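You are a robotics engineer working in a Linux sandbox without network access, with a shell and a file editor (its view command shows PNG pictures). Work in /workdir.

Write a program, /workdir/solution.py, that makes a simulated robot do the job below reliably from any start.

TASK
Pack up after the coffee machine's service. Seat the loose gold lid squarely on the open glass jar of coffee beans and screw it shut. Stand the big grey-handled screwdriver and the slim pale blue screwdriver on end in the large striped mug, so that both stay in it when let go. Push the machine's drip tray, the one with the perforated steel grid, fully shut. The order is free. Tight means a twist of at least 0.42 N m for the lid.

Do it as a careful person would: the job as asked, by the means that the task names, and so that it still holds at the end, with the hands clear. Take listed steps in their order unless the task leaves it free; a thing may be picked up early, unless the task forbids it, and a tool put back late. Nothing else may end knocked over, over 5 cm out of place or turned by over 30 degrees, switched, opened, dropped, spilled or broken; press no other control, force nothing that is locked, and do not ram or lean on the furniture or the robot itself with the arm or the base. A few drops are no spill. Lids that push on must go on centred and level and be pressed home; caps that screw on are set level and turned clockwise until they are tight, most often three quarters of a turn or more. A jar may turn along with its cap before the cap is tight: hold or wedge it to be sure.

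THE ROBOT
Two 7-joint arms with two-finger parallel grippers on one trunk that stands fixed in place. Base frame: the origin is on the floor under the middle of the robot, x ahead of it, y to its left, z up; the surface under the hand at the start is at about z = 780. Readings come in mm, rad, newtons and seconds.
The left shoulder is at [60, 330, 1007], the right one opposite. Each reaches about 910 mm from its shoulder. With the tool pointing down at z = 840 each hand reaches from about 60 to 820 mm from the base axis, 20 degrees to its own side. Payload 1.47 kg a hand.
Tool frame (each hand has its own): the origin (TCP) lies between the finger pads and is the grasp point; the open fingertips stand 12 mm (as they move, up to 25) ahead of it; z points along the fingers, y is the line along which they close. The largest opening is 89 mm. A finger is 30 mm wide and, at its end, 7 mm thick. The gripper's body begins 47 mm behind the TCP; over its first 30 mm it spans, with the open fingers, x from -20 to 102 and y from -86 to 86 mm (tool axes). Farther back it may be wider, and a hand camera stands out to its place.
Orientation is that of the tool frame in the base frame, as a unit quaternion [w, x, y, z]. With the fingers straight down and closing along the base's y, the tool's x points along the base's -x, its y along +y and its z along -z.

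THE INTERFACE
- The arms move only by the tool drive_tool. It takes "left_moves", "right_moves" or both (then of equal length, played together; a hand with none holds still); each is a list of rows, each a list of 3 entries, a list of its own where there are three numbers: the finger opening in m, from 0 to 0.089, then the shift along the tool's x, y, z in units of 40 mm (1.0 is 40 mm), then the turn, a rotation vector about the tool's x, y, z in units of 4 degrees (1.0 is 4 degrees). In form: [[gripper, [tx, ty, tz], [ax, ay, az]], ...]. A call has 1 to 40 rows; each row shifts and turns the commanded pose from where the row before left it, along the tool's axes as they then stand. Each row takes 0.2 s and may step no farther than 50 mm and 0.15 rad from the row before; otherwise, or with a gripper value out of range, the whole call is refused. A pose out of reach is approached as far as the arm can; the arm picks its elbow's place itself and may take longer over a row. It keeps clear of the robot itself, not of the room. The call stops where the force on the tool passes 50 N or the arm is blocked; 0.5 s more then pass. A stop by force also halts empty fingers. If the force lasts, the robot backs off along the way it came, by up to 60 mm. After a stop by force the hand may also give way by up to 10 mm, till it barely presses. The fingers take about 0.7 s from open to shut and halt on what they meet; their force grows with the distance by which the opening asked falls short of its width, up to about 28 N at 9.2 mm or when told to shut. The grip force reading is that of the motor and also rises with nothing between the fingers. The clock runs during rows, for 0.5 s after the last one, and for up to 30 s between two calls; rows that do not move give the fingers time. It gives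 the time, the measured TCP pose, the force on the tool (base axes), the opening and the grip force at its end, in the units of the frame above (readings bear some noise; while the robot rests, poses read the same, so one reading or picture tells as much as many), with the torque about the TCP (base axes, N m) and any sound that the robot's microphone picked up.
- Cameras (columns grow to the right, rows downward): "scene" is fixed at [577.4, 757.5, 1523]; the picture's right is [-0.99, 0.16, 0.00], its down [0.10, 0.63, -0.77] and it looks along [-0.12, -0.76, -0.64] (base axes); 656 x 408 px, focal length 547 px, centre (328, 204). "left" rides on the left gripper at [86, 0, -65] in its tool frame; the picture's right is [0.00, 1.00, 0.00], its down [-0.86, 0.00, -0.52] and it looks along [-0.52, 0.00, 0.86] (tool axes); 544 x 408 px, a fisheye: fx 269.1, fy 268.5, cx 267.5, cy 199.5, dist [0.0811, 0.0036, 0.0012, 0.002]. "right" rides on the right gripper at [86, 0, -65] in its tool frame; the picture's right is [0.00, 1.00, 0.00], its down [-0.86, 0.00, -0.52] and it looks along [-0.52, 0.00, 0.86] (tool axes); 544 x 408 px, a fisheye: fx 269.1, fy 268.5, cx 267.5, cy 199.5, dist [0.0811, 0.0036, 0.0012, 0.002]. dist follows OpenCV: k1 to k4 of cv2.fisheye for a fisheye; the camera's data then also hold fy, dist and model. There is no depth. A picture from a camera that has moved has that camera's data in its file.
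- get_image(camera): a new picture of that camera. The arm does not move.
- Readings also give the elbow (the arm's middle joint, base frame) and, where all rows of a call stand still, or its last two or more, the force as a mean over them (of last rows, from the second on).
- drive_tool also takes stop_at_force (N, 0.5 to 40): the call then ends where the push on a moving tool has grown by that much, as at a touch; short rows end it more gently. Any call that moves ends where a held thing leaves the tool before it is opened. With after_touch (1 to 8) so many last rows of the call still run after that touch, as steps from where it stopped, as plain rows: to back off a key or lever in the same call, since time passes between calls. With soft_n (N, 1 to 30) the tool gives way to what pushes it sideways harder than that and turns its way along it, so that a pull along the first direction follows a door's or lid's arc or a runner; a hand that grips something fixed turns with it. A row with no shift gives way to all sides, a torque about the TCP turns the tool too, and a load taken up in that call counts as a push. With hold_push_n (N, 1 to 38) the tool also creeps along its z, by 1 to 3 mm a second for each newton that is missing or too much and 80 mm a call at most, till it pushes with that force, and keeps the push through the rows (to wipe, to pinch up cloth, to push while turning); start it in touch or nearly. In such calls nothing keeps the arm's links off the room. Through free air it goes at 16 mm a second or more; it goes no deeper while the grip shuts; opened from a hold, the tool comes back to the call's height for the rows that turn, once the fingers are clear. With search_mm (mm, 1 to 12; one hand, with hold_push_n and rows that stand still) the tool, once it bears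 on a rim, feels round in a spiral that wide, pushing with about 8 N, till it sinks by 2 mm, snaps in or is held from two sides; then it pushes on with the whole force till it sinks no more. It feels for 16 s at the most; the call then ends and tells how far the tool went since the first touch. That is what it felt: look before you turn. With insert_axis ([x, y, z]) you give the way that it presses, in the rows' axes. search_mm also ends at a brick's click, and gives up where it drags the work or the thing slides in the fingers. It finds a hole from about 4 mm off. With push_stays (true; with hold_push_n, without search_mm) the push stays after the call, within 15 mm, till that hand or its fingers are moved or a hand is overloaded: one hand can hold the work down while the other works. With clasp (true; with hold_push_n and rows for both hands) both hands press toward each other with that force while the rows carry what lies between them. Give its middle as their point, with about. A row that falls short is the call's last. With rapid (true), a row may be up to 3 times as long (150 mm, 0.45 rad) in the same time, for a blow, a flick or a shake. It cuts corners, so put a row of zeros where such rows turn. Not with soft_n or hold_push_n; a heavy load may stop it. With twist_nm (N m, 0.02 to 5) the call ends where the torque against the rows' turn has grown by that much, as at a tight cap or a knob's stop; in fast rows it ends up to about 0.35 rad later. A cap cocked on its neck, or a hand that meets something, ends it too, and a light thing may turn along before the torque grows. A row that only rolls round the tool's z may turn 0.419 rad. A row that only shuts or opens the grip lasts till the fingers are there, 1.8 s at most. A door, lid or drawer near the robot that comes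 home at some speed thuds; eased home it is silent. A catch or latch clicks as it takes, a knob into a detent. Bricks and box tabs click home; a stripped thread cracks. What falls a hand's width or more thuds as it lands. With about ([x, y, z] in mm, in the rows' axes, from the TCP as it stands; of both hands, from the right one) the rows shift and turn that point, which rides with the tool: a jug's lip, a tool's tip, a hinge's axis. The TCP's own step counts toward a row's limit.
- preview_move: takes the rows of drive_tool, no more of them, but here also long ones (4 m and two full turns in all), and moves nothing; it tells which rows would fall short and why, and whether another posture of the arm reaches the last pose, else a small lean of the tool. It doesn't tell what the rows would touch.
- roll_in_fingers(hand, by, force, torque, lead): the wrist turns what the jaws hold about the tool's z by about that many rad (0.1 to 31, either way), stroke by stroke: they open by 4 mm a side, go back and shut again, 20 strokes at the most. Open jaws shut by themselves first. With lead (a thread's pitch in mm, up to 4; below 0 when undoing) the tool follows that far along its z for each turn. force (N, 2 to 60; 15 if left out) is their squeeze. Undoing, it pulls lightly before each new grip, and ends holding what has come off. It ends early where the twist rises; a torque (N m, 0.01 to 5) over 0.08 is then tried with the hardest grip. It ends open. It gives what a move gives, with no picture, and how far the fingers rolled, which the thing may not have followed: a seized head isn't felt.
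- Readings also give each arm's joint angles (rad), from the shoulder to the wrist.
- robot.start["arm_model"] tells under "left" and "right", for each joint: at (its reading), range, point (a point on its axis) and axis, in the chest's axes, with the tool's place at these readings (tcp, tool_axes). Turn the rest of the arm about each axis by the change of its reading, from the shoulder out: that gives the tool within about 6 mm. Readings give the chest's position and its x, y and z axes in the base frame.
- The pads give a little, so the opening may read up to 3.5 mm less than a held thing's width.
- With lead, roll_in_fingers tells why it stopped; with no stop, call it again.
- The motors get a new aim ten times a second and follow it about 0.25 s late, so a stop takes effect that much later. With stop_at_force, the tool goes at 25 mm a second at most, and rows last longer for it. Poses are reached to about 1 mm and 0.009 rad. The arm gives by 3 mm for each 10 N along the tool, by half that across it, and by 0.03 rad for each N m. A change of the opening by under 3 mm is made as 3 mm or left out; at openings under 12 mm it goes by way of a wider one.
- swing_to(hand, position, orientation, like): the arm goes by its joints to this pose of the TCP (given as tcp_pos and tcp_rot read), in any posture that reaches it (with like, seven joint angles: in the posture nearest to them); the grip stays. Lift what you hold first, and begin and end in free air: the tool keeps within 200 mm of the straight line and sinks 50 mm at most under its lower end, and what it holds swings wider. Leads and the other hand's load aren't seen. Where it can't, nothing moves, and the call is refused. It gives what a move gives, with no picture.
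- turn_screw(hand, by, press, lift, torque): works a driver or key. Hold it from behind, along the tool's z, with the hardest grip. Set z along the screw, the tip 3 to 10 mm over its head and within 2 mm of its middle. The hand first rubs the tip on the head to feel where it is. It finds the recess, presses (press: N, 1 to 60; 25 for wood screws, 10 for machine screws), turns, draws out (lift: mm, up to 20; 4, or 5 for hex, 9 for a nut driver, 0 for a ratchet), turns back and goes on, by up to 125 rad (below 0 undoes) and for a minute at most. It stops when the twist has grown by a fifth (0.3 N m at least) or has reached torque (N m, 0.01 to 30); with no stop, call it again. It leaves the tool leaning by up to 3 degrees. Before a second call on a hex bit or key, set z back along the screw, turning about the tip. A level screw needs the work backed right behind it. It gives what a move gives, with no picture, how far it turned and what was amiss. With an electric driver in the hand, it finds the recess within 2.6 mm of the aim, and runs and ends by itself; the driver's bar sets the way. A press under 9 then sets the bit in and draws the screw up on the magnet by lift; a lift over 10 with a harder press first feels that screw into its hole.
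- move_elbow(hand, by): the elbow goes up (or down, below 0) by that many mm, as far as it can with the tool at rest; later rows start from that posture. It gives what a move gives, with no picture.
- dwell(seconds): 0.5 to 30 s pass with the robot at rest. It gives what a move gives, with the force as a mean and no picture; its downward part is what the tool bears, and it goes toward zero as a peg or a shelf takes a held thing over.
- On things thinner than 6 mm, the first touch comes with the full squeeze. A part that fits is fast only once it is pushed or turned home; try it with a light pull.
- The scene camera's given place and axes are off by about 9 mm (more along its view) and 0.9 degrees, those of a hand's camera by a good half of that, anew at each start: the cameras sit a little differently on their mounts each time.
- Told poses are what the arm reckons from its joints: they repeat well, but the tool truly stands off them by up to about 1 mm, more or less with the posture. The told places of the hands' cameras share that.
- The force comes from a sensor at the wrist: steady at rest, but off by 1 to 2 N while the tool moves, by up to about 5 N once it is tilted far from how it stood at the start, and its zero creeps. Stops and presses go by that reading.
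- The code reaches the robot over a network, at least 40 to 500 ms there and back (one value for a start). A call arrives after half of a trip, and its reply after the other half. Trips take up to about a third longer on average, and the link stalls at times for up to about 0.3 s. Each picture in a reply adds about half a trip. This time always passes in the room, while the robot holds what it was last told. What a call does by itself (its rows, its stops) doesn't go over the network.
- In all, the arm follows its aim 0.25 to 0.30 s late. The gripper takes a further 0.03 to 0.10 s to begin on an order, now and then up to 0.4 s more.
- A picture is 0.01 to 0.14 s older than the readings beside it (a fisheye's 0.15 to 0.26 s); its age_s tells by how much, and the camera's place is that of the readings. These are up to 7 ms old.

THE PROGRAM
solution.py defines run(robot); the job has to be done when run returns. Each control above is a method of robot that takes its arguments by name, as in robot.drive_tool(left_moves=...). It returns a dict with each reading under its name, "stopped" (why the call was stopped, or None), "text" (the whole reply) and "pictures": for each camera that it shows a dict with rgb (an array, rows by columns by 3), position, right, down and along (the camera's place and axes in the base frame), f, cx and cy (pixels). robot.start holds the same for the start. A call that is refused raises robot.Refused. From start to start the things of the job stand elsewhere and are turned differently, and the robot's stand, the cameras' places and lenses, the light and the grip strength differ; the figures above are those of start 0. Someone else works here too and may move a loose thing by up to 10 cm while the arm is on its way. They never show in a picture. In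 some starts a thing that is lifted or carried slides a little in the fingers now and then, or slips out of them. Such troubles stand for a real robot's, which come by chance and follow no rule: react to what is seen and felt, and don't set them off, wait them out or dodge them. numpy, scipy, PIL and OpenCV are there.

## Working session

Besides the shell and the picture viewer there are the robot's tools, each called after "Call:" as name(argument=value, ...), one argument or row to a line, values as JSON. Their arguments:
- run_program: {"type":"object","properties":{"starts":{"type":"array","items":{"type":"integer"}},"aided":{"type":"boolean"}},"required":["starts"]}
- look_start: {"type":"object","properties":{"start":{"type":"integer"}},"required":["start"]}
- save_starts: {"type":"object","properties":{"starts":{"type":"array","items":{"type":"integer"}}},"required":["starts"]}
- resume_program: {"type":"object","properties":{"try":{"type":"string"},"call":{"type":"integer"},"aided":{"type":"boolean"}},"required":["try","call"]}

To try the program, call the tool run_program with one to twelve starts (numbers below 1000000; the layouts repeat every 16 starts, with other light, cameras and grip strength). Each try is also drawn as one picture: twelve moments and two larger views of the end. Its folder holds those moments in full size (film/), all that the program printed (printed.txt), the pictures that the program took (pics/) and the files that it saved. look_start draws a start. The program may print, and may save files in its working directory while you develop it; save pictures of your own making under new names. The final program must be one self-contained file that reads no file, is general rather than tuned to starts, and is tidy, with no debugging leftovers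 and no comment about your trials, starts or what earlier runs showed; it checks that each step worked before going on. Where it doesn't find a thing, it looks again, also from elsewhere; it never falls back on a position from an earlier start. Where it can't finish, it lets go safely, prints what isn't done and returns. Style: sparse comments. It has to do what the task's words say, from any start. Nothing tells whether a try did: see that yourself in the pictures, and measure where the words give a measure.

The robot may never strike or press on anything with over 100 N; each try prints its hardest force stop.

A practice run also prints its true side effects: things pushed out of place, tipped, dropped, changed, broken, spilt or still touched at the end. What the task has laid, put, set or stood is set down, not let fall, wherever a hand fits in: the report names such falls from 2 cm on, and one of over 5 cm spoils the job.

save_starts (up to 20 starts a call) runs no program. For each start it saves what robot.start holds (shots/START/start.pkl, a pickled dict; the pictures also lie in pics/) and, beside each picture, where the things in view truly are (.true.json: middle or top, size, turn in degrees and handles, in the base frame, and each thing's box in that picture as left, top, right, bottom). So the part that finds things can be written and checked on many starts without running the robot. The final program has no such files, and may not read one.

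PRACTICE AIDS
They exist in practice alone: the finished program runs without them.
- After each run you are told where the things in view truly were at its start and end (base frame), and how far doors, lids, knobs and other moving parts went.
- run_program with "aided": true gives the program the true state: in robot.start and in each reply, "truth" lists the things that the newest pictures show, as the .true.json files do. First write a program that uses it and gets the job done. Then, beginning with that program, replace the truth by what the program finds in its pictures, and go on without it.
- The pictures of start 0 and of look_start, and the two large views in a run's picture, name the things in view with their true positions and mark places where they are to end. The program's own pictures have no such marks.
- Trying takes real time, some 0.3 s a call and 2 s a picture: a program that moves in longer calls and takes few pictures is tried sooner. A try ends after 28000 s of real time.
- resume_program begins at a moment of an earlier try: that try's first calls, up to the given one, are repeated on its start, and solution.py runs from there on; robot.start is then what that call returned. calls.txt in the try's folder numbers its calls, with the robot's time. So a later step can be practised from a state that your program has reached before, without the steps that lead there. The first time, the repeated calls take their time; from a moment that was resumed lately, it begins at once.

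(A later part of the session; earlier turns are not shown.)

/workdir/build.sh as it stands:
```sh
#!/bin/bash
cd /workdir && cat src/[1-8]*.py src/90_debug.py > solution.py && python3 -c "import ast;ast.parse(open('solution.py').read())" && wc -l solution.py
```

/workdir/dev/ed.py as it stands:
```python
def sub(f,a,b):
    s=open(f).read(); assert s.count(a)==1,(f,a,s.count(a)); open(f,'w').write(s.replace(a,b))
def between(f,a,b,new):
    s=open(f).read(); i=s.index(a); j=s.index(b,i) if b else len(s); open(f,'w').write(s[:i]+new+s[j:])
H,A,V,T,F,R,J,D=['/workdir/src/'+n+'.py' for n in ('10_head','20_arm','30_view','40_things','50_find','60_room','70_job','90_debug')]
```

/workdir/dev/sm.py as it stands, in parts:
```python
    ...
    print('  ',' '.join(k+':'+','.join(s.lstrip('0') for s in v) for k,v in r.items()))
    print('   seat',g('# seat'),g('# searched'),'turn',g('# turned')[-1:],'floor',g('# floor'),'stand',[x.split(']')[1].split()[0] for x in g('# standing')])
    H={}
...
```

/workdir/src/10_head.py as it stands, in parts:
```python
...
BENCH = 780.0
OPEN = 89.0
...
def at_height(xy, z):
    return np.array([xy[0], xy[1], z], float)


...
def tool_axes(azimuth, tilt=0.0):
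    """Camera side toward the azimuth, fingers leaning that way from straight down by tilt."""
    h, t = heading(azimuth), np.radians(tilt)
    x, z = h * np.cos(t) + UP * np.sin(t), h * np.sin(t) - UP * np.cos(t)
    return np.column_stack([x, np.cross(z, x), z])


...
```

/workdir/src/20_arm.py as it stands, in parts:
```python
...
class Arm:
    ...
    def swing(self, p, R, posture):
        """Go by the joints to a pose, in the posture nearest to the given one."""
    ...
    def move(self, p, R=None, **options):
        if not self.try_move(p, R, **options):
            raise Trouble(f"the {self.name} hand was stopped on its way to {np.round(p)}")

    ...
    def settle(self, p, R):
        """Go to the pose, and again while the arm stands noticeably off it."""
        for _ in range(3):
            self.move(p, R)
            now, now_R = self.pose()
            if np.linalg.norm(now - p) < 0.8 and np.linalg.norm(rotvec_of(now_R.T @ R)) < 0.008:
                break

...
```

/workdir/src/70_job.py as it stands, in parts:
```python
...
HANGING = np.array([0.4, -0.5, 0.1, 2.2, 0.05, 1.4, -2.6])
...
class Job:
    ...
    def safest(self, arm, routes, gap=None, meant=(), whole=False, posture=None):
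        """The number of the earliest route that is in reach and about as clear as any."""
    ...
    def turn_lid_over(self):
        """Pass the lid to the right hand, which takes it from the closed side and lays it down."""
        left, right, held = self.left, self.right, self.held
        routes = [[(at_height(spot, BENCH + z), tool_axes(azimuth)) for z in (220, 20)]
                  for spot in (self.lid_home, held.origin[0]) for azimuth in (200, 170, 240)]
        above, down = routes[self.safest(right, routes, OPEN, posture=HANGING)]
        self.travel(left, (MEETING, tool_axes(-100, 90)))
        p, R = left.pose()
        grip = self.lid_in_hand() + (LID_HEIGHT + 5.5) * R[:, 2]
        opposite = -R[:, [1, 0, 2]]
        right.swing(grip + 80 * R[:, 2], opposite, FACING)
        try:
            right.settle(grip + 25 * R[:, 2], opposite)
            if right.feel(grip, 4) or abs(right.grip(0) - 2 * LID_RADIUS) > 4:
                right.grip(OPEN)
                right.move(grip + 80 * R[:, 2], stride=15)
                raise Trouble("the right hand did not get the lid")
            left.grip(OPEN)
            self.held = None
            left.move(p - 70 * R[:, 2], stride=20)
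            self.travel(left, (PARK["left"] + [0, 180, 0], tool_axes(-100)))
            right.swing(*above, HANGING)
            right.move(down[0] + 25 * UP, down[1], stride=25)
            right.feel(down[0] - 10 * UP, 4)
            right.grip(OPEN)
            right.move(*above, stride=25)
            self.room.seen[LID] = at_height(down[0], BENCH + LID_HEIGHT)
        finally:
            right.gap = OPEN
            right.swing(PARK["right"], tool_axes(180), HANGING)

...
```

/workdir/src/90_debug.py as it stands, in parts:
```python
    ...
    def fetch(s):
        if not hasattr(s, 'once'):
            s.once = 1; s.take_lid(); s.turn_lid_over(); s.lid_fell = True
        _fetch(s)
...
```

Call:
run_program(
  starts=[100,1],
  aided=true,
)

```text
start 100: the program ran to its end; ended at 410 s after 202 calls; force stops 0; side effects: bean jar/cap is still touched; picture: runs/017_start100/film.png
truly, at the start (base frame, mm): bean jar middle [353.0, 341.0, 839.0], turned -54.0 degrees; grey screwdriver middle [749.0, 220.0, 791.0], turned -178.0 degrees; striped mug middle [536.0, 41.0, 825.0], turned -149.0 degrees; blue screwdriver middle [638.0, 194.0, 787.0], turned -172.0 degrees; drip tray middle [503.0, -162.0, 805.0], slid to 115.0 (shut 0.0, open 230.0); cup size dial middle [518.0, -75.0, 1056.0], turned to 0.0 degrees (shut 0.0, open 120.0); power key middle [516.0, -128.0, 1053.0], slid to -0.0 (shut 0.0, open 2.0); coffee key middle [515.0, -156.0, 1053.0], slid to -0.0 (shut 0.0, open 2.0); aroma dial middle [518.0, -235.0, 1053.0], turned to 0.0 degrees (shut 0.0, open 120.0); lid middle [330.0, 220.0, 787.0], turned 180.0 degrees; coffee spout middle [492.0, -156.0, 927.0], slid to 0.0 (shut 0.0, open 12.0); rail bracket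 middle [591.0, -218.0, 1057.0], slid to 0.0 (shut 0.0, open 8.0); torch switch middle [613.0, 335.0, 816.0], slid to -0.0 (shut 0.0, open 6.0); drip grid middle [410.0, -149.0, 813.0], turned 180.0 degrees; pocket torch middle [622.0, 339.0, 797.0], turned 20.0 degrees; flat brush middle [609.0, 123.0, 784.0], turned -170.0 degrees
truly, at the end (base frame, mm): bean jar middle [353.0, 341.0, 839.0], turned -54.0 degrees; grey screwdriver middle [749.0, 220.0, 791.0], turned -178.0 degrees; striped mug middle [536.0, 41.0, 825.0], turned -149.0 degrees; blue screwdriver middle [638.0, 194.0, 787.0], turned -172.0 degrees; drip tray middle [618.0, -163.0, 805.0], slid to -0.0 (shut 0.0, open 230.0); lid middle [340.0, -130.0, 1047.0], turned -138.0 degrees; cup size dial middle [518.0, -75.0, 1056.0], turned to 0.0 degrees (shut 0.0, open 120.0); coffee spout middle [492.0, -156.0, 926.0], slid to 0.1 (shut 0.0, open 12.0); rail bracket middle [591.0, -218.0, 1057.0], slid to 0.0 (shut 0.0, open 8.0); drip grid middle [525.0, -149.0, 813.0], turned 180.0 degrees; torch switch middle [613.0, 335.0, 816.0], slid to -0.0 (shut 0.0, open 6.0); brew unit middle [652.0, -202.0, 945.0], turned 180.0 degrees; service door middle [647.0, -251.0, 957.0], turned to 0.0 degrees (shut 0.0, open 100.0); pocket torch middle [622.0, 339.0, 797.0], turned 20.0 degrees; flat brush middle [609.0, 123.0, 784.0], turned -170.0 degrees; espresso cup middle [580.0, 500.0, 808.0], turned -160.0 degrees
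truly, parts that move: drip tray slides from 0 (shut) to 230 (open) mm: 115 at the start, -0 to 115 on the way, -0 at the end; cup size dial turns from 0 (shut) to 120 (open) degrees: 0 at the start, 0 to 0 on the way, 0 at the end; power key slides from 0 (shut) to 2 (open) mm: -0 at the start, -0 to -0 on the way, -0 at the end; coffee key slides from 0 (shut) to 2 (open) mm: -0 at the start, -0 to -0 on the way, -0 at the end; aroma dial turns from 0 (shut) to 120 (open) degrees: 0 at the start, 0 to 0 on the way, 0 at the end; coffee spout slides from 0 (shut) to 12 (open) mm: 0 at the start, 0 to 0.1 on the way, 0.1 at the end; rail bracket slides from 0 (shut) to 8 (open) mm: 0 at the start, 0 to 0 on the way, 0 at the end; torch switch slides from 0 (shut) to 6 (open) mm: -0 at the start, -0 to -0 on the way, -0 at the end
setback: it found no way there; nothing moved
setback: the lid is nowhere to be seen
setback: the lid is nowhere to be seen
setback: the lid is nowhere to be seen
setback: the lid is nowhere to be seen
setback: the lid is nowhere to be seen
not done: the jar is not screwed shut; the blue screwdriver was not seen standing in the mug; the grey screwdriver was not seen standing in the mug
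cpu 19.8

start 1: the program ran to its end; ended at 284 s after 144 calls; force stops 0; side effects: none; picture: runs/017_start1/film.png
truly, at the start (base frame, mm): bean jar middle [551.0, 151.0, 839.0], turned 24.0 degrees; grey screwdriver middle [849.0, 170.0, 791.0], turned -178.0 degrees; striped mug middle [636.0, -9.0, 825.0], turned -149.0 degrees; blue screwdriver middle [738.0, 144.0, 787.0], turned -172.0 degrees; drip tray middle [603.0, -212.0, 805.0], slid to 115.0 (shut 0.0, open 230.0); cup size dial middle [618.0, -124.0, 1056.0], turned to 0.0 degrees (shut 0.0, open 120.0); power key middle [616.0, -178.0, 1053.0], slid to -0.0 (shut 0.0, open 2.0); coffee key middle [615.0, -206.0, 1053.0], slid to -0.0 (shut 0.0, open 2.0); rinse key middle [616.0, -234.0, 1053.0], slid to -0.0 (shut 0.0, open 2.0); coffee spout middle [592.0, -206.0, 927.0], slid to 0.0 (shut 0.0, open 12.0); lid middle [430.0, 170.0, 787.0], turned -180.0 degrees; aroma dial middle [618.0, -285.0, 1053.0], turned to 0.0 degrees (shut 0.0, open 120.0); drip grid middle [510.0, -199.0, 813.0], turned -180.0 degrees; rail bracket middle [692.0, -268.0, 1057.0], slid to 0.0 (shut 0.0, open 8.0); grounds box middle [640.0, -224.0, 833.0], turned -180.0 degrees; pocket torch middle [722.0, 289.0, 797.0], turned 20.0 degrees
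truly, at the end (base frame, mm): bean jar middle [549.0, 152.0, 839.0], turned 24.0 degrees; grey screwdriver middle [849.0, 170.0, 791.0], turned -178.0 degrees; striped mug middle [636.0, -9.0, 825.0], turned -149.0 degrees; blue screwdriver middle [738.0, 144.0, 787.0], turned -172.0 degrees; drip tray middle [718.0, -212.0, 805.0], slid to -0.0 (shut 0.0, open 230.0); lid middle [549.0, 152.0, 894.0], turned 159.0 degrees; torch switch middle [713.0, 286.0, 816.0], slid to -0.0 (shut 0.0, open 6.0); flat brush middle [709.0, 74.0, 784.0], turned -170.0 degrees; cup size dial middle [618.0, -124.0, 1056.0], turned to 0.0 degrees (shut 0.0, open 120.0); power key middle [616.0, -178.0, 1053.0], slid to -0.0 (shut 0.0, open 2.0); pocket torch middle [722.0, 289.0, 797.0], turned 20.0 degrees; coffee key middle [615.0, -206.0, 1053.0], slid to -0.0 (shut 0.0, open 2.0); coffee spout middle [592.0, -206.0, 926.0], slid to 0.1 (shut 0.0, open 12.0); aroma dial middle [618.0, -285.0, 1053.0], turned to 0.0 degrees (shut 0.0, open 120.0); espresso cup middle [680.0, 450.0, 808.0], turned -160.0 degrees; old outlet valve middle [846.0, 16.0, 798.0], turned 180.0 degrees
truly, parts that move: drip tray slides from 0 (shut) to 230 (open) mm: 115 at the start, -0 to 115 on the way, -0 at the end; cup size dial turns from 0 (shut) to 120 (open) degrees: 0 at the start, 0 to 0 on the way, 0 at the end; power key slides from 0 (shut) to 2 (open) mm: -0 at the start, -0 to -0 on the way, -0 at the end; coffee key slides from 0 (shut) to 2 (open) mm: -0 at the start, -0 to -0 on the way, -0 at the end; rinse key slides from 0 (shut) to 2 (open) mm: -0 at the start, -0 to -0 on the way, -0 at the end; coffee spout slides from 0 (shut) to 12 (open) mm: 0 at the start, 0 to 0.1 on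 the way, 0.1 at the end; aroma dial turns from 0 (shut) to 120 (open) degrees: 0 at the start, 0 to 0 on the way, 0 at the end; rail bracket slides from 0 (shut) to 8 (open) mm: 0 at the start, 0 to 0 on the way, -0 at the end
not done: the blue screwdriver was not seen standing in the mug; the grey screwdriver was not seen standing in the mug
cpu 13.5
```

```bash
cd /workdir && for r in 100 1; do grep "turn_lid_over\|is_upt\|TROUB\|safest\|@ moved lid\|@ held" runs/017_start$r/log.txt | head -$([ $r = 1 ] && echo 24 || echo 17) | sed 's/ T \[[^]]*\]//; s/close_jar\///; s/stopped in row.*/STOP/; s/turn_lid_over/t/; s/fetch\///' | cut -c1-130; echo; done
```

```text
   # safest 0 14.49 {'bean jar': 16}
   @ held lid [1.9, 0.2, 11.7] at [330.0, 221.0, 789.0] 180.0 1
   # safest 2 24.79 {'wrist': 17, 'bean jar': 19}
34 65.8 t/travel l [389.9, 159.3, 1019.4] F [0.1, 0.0, -0.1] gap 70.9 23.2 e 622 j7 -1.342
35 pic 10 left t/lid_in_hand
   @ held lid [1.6, -0.1, 11.5] at [388.0, 148.0, 1021.0] -9.0 90
36 69.2 t/swing r [371.2, 55.8, 1021.4] F [0.0, -0.2, 1.2] gap 88.4 0.0 e -347 j7 -1.082
37 70.5 t/settle r [380.8, 110.1, 1021.2] F [0.0, -0.4, 1.4] gap 88.4 0.0 e -308 j7 -1.087
38 72.9 t/feel r [385.1, 135.5, 1020.7] F [0.0, -0.7, 1.0] gap 88.4 0.1 e -290 j7 -1.089
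39 74.6 t/grip r [384.9, 134.7, 1020.6] F [-0.3, -0.8, 1.2] gap 71.6 22.6 e -291 j7 -1.087
40 75.8 t/grip l [390.2, 159.5, 1019.1] F [0.0, 0.1, 0.0] gap 88.8 0.2 e 622 j7 -1.344
41 77.5 t l [402.1, 228.6, 1019.4] F [0.0, 0.0, -0.1] gap 88.8 0.0 e 625 j7 -1.415
42 81.2 t/travel l [400.1, 440.0, 1070.3] F [0.1, 0.2, 0.0] gap 88.8 0.1 e 552 j7 -1.335
43 86.1 t/swing r [339.9, -130.4, 1060.4] F [0.5, 0.5, 0.3] gap 71.6 22.6 e -363 j7 -2.566
   # TROUBLE it found no way there; nothing moved
   # safest 0 7.43 {'bean jar': 17}
   @ moved lid [388.0, 148.0, 1021.0] -> [340.0, -130.0, 1047.0] -138.0 179

   # safest 1 9.1 {'bean jar': 3, 'handle': 18}
   # safest 2 16.31 {'bean jar': 18}
   @ held lid [-0.2, 0.4, 12.3] at [431.0, 171.0, 788.0] 180.0 0
   # safest 1 6.0 {}
34 70.0 t/travel l [390.1, 160.1, 1019.9] F [0.8, 0.0, 1.4] gap 70.5 27.6 e 341 j7 -2.506
35 pic 10 left t/lid_in_hand
   @ held lid [-0.9, 0.0, 12.3] at [388.0, 148.0, 1019.0] -9.0 90
36 73.7 t/swing r [372.4, 57.6, 1019.2] F [-0.5, 0.3, 0.4] gap 88.7 0.0 e -344 j7 -1.068
37 75.2 t/settle r [380.9, 111.7, 1021.4] F [-0.5, -0.1, 0.5] gap 88.7 0.1 e -307 j7 -1.1
38 76.5 t/settle r [380.9, 111.7, 1020.2] F [-0.6, 0.2, 0.4] gap 88.7 0.0 e -307 j7 -1.093
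39 79.0 t/feel r [385.3, 136.4, 1020.0] F [-0.5, 0.2, 0.7] gap 88.7 0.1 e -289 j7 -1.094
40 80.8 t/grip r [385.3, 135.9, 1019.9] F [-0.3, 0.3, 0.5] gap 71.6 27.6 e -290 j7 -1.093
41 82.1 t/grip l [390.3, 160.1, 1019.5] F [0.7, 0.3, 1.5] gap 88.3 0.0 e 341 j7 -2.508
42 84.2 t l [402.3, 228.7, 1020.5] F [0.6, 0.2, 1.6] gap 88.3 0.1 e 350 j7 -2.541
43 87.8 t/travel l [399.1, 440.0, 1070.8] F [0.0, -0.2, 0.3] gap 88.3 0.1 e 338 j7 -1.965
44 92.7 t/swing r [429.9, 171.5, 1000.7] F [-0.1, -0.3, 0.0] gap 71.6 27.9 e -191 j7 -1.909
45 95.4 t r [429.0, 170.2, 823.8] F [-0.1, -0.1, 0.2] gap 71.6 27.7 e -180 j7 -1.852
46 97.9 t/feel r [429.1, 170.8, 799.7] F [0.0, 0.1, 0.7] gap 71.6 27.9 e -175 j7 -1.841 STOP
47 99.2 t/grip r [429.0, 170.8, 799.7] F [0.1, -0.2, 0.2] gap 88.7 0.1 e -175 j7 -1.841
48 102.0 t r [430.4, 171.9, 1000.0] F [0.0, -0.1, 0.1] gap 88.7 0.2 e -190 j7 -1.909
49 104.2 t/swing r [340.2, -130.0, 1059.8] F [0.0, -0.3, -0.1] gap 88.7 0.0 e -361 j7 -2.58
   # safest 1 9.1 {'bean jar': 3, 'handle': 18}
   # safest 3 33.53 {'bean jar': 16}
   @ moved lid [388.0, 148.0, 1019.0] -> [428.0, 171.0, 787.0] -150.0 180
```

```bash
cd /workdir/dev && python3 - <<'EOF'
from ed import *
sub(J,'''        left, right, held = self.left, self.right, self.held
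        routes = [[(at_height(spot, BENCH + z), tool_axes(azimuth)) for z in (220, 20)]
                  for spot in (self.lid_home, held.origin[0]) for azimuth in (200, 170, 240)]
        above, down = routes[self.safest(right, routes, OPEN, posture=HANGING)]
''','''        left, right = self.left, self.right
        routes = [[(at_height(spot, BENCH + z), tool_axes(azimuth)) for z in (200, 20)]
                  for spot in (self.lid_home, self.held.origin[0]) for azimuth in (-90, -130, -50, -170, -10)]
''')
sub(J,'''            right.settle(grip + 25 * R[:, 2], opposite)
''','''            above, down = routes[self.safest(right, routes, OPEN, whole=True)]
            right.settle(grip + 25 * R[:, 2], opposite)
''')
sub(J,"            right.swing(*above, HANGING)\n","            right.move(*above)\n")
EOF
cd .. && ./build.sh
```

```text
1518 solution.py
```

Call:
run_program(
  starts=[100,107],
  aided=true,
)

```text
start 100: the program ran to its end; ended at 283 s after 145 calls; force stops 0; side effects: none; picture: runs/018_start100/film.png
truly, at the start (base frame, mm): bean jar middle [353.0, 341.0, 839.0], turned -54.0 degrees; grey screwdriver middle [749.0, 220.0, 791.0], turned -178.0 degrees; striped mug middle [536.0, 41.0, 825.0], turned -149.0 degrees; blue screwdriver middle [638.0, 194.0, 787.0], turned -172.0 degrees; drip tray middle [503.0, -162.0, 805.0], slid to 115.0 (shut 0.0, open 230.0); cup size dial middle [518.0, -75.0, 1056.0], turned to 0.0 degrees (shut 0.0, open 120.0); power key middle [516.0, -128.0, 1053.0], slid to -0.0 (shut 0.0, open 2.0); coffee key middle [515.0, -156.0, 1053.0], slid to -0.0 (shut 0.0, open 2.0); aroma dial middle [518.0, -235.0, 1053.0], turned to 0.0 degrees (shut 0.0, open 120.0); lid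 middle [330.0, 220.0, 787.0], turned 180.0 degrees; coffee spout middle [492.0, -156.0, 927.0], slid to 0.0 (shut 0.0, open 12.0); rail bracket middle [591.0, -218.0, 1057.0], slid to 0.0 (shut 0.0, open 8.0); torch switch middle [613.0, 335.0, 816.0], slid to -0.0 (shut 0.0, open 6.0); drip grid middle [410.0, -149.0, 813.0], turned 180.0 degrees; pocket torch middle [622.0, 339.0, 797.0], turned 20.0 degrees; flat brush middle [609.0, 123.0, 784.0], turned -170.0 degrees
truly, at the end (base frame, mm): bean jar middle [355.0, 341.0, 839.0], turned -55.0 degrees; grey screwdriver middle [749.0, 220.0, 791.0], turned -178.0 degrees; striped mug middle [536.0, 41.0, 825.0], turned -149.0 degrees; blue screwdriver middle [638.0, 194.0, 787.0], turned -172.0 degrees; drip tray middle [618.0, -163.0, 805.0], slid to -0.0 (shut 0.0, open 230.0); lid middle [355.0, 341.0, 894.0], turned -101.0 degrees; cup size dial middle [518.0, -75.0, 1056.0], turned to 0.0 degrees (shut 0.0, open 120.0); coffee spout middle [492.0, -156.0, 926.0], slid to 0.1 (shut 0.0, open 12.0); rail bracket middle [591.0, -218.0, 1057.0], slid to 0.0 (shut 0.0, open 8.0); torch switch middle [613.0, 335.0, 816.0], slid to -0.0 (shut 0.0, open 6.0); drip grid middle [525.0, -149.0, 813.0], turned 180.0 degrees; pocket torch middle [622.0, 339.0, 797.0], turned 20.0 degrees; espresso cup middle [580.0, 500.0, 808.0], turned -160.0 degrees; brew unit middle [652.0, -202.0, 945.0], turned 180.0 degrees; service door middle [647.0, -251.0, 957.0], turned to 0.0 degrees (shut 0.0, open 100.0); teaspoon middle [530.0, 620.0, 787.0], turned -128.0 degrees
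truly, parts that move: drip tray slides from 0 (shut) to 230 (open) mm: 115 at the start, -0 to 115 on the way, -0 at the end; cup size dial turns from 0 (shut) to 120 (open) degrees: 0 at the start, 0 to 0 on the way, 0 at the end; power key slides from 0 (shut) to 2 (open) mm: -0 at the start, -0 to -0 on the way, -0 at the end; coffee key slides from 0 (shut) to 2 (open) mm: -0 at the start, -0 to -0 on the way, -0 at the end; aroma dial turns from 0 (shut) to 120 (open) degrees: 0 at the start, 0 to 0 on the way, 0 at the end; coffee spout slides from 0 (shut) to 12 (open) mm: 0 at the start, 0 to 0.1 on the way, 0.1 at the end; rail bracket slides from 0 (shut) to 8 (open) mm: 0 at the start, 0 to 0 on the way, 0 at the end; torch switch slides from 0 (shut) to 6 (open) mm: -0 at the start, -0 to -0 on the way, -0 at the end
not done: the blue screwdriver was not seen standing in the mug; the grey screwdriver was not seen standing in the mug
cpu 16.0

start 107: the program ran to its end; ended at 344 s after 147 calls; force stops 0; side effects: none; picture: runs/018_start107/film.png
truly, at the start (base frame, mm): bean jar middle [475.0, 180.0, 839.0], turned -115.0 degrees; grey screwdriver middle [749.0, 170.0, 791.0], turned -178.0 degrees; striped mug middle [536.0, -9.0, 825.0], turned -149.0 degrees; blue screwdriver middle [638.0, 144.0, 787.0], turned -172.0 degrees; drip tray middle [503.0, -212.0, 805.0], slid to 115.0 (shut 0.0, open 230.0); cup size dial middle [518.0, -124.0, 1056.0], turned to 0.0 degrees (shut 0.0, open 120.0); power key middle [516.0, -178.0, 1053.0], slid to -0.0 (shut 0.0, open 2.0); coffee key middle [515.0, -206.0, 1053.0], slid to -0.0 (shut 0.0, open 2.0); rinse key middle [516.0, -234.0, 1053.0], slid to -0.0 (shut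 0.0, open 2.0); coffee spout middle [492.0, -206.0, 927.0], slid to 0.0 (shut 0.0, open 12.0); aroma dial middle [518.0, -285.0, 1053.0], turned to 0.0 degrees (shut 0.0, open 120.0); rail bracket middle [592.0, -268.0, 1057.0], slid to 0.0 (shut 0.0, open 8.0); drip grid middle [410.0, -199.0, 813.0], turned -180.0 degrees; grounds box middle [540.0, -224.0, 833.0], turned -180.0 degrees; lid middle [330.0, 170.0, 787.0], turned -180.0 degrees; brew unit middle [652.0, -252.0, 945.0], turned -180.0 degrees
truly, at the end (base frame, mm): bean jar middle [476.0, 180.0, 839.0], turned -115.0 degrees; grey screwdriver middle [749.0, 170.0, 791.0], turned -178.0 degrees; striped mug middle [536.0, -9.0, 825.0], turned -149.0 degrees; blue screwdriver middle [638.0, 144.0, 787.0], turned -172.0 degrees; drip tray middle [618.0, -212.0, 805.0], slid to -0.0 (shut 0.0, open 230.0); lid middle [476.0, 180.0, 894.0], turned -76.0 degrees; cup size dial middle [518.0, -124.0, 1056.0], turned to 0.0 degrees (shut 0.0, open 120.0); power key middle [516.0, -178.0, 1053.0], slid to -0.0 (shut 0.0, open 2.0); coffee key middle [515.0, -206.0, 1053.0], slid to -0.0 (shut 0.0, open 2.0); rinse key middle [516.0, -234.0, 1053.0], slid to -0.0 (shut 0.0, open 2.0); coffee spout middle [492.0, -206.0, 926.0], slid to 0.1 (shut 0.0, open 12.0); torch switch middle [613.0, 286.0, 816.0], slid to -0.0 (shut 0.0, open 6.0); pocket torch middle [622.0, 289.0, 797.0], turned 20.0 degrees; flat brush middle [609.0, 74.0, 784.0], turned -170.0 degrees; rail bracket middle [592.0, -268.0, 1057.0], slid to 0.0 (shut 0.0, open 8.0); drip grid middle [525.0, -199.0, 813.0], turned 180.0 degrees
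truly, parts that move: drip tray slides from 0 (shut) to 230 (open) mm: 115 at the start, -0 to 115 on the way, -0 at the end; cup size dial turns from 0 (shut) to 120 (open) degrees: 0 at the start, 0 to 0 on the way, 0 at the end; power key slides from 0 (shut) to 2 (open) mm: -0 at the start, -0 to -0 on the way, -0 at the end; coffee key slides from 0 (shut) to 2 (open) mm: -0 at the start, -0 to -0 on the way, -0 at the end; rinse key slides from 0 (shut) to 2 (open) mm: -0 at the start, -0 to -0 on the way, -0 at the end; coffee spout slides from 0 (shut) to 12 (open) mm: 0 at the start, 0 to 0.1 on the way, 0.1 at the end; aroma dial turns from 0 (shut) to 120 (open) degrees: 0 at the start, 0 to 0 on the way, 0 at the end; rail bracket slides from 0 (shut) to 8 (open) mm: 0 at the start, 0 to 0 on the way, 0 at the end
not done: the blue screwdriver was not seen standing in the mug; the grey screwdriver was not seen standing in the mug
cpu 16.8
```

```bash
cd /workdir && sed -i "s/^FAULT = .*/FAULT = ''/" src/90_debug.py && ./build.sh && sed -i "s/print('   seat',g('# seat'),g('# searched'),/print('   seat',[x.split(']')[0].split()[-1] for x in g('# seat')],/" dev/sm.py && cat >> dev/sm.py <<'EOF'
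    W=[l.split()[0]+':'+l.split(' gap ')[1].split()[1] for l in L if ' gap ' in l and ' l [' in l and 2<float(l.split(' gap ')[1].split()[1])<19 and 'back_off' not in l]
    if W: print('   weak grip',W)
EOF
```

```text
1518 solution.py
```

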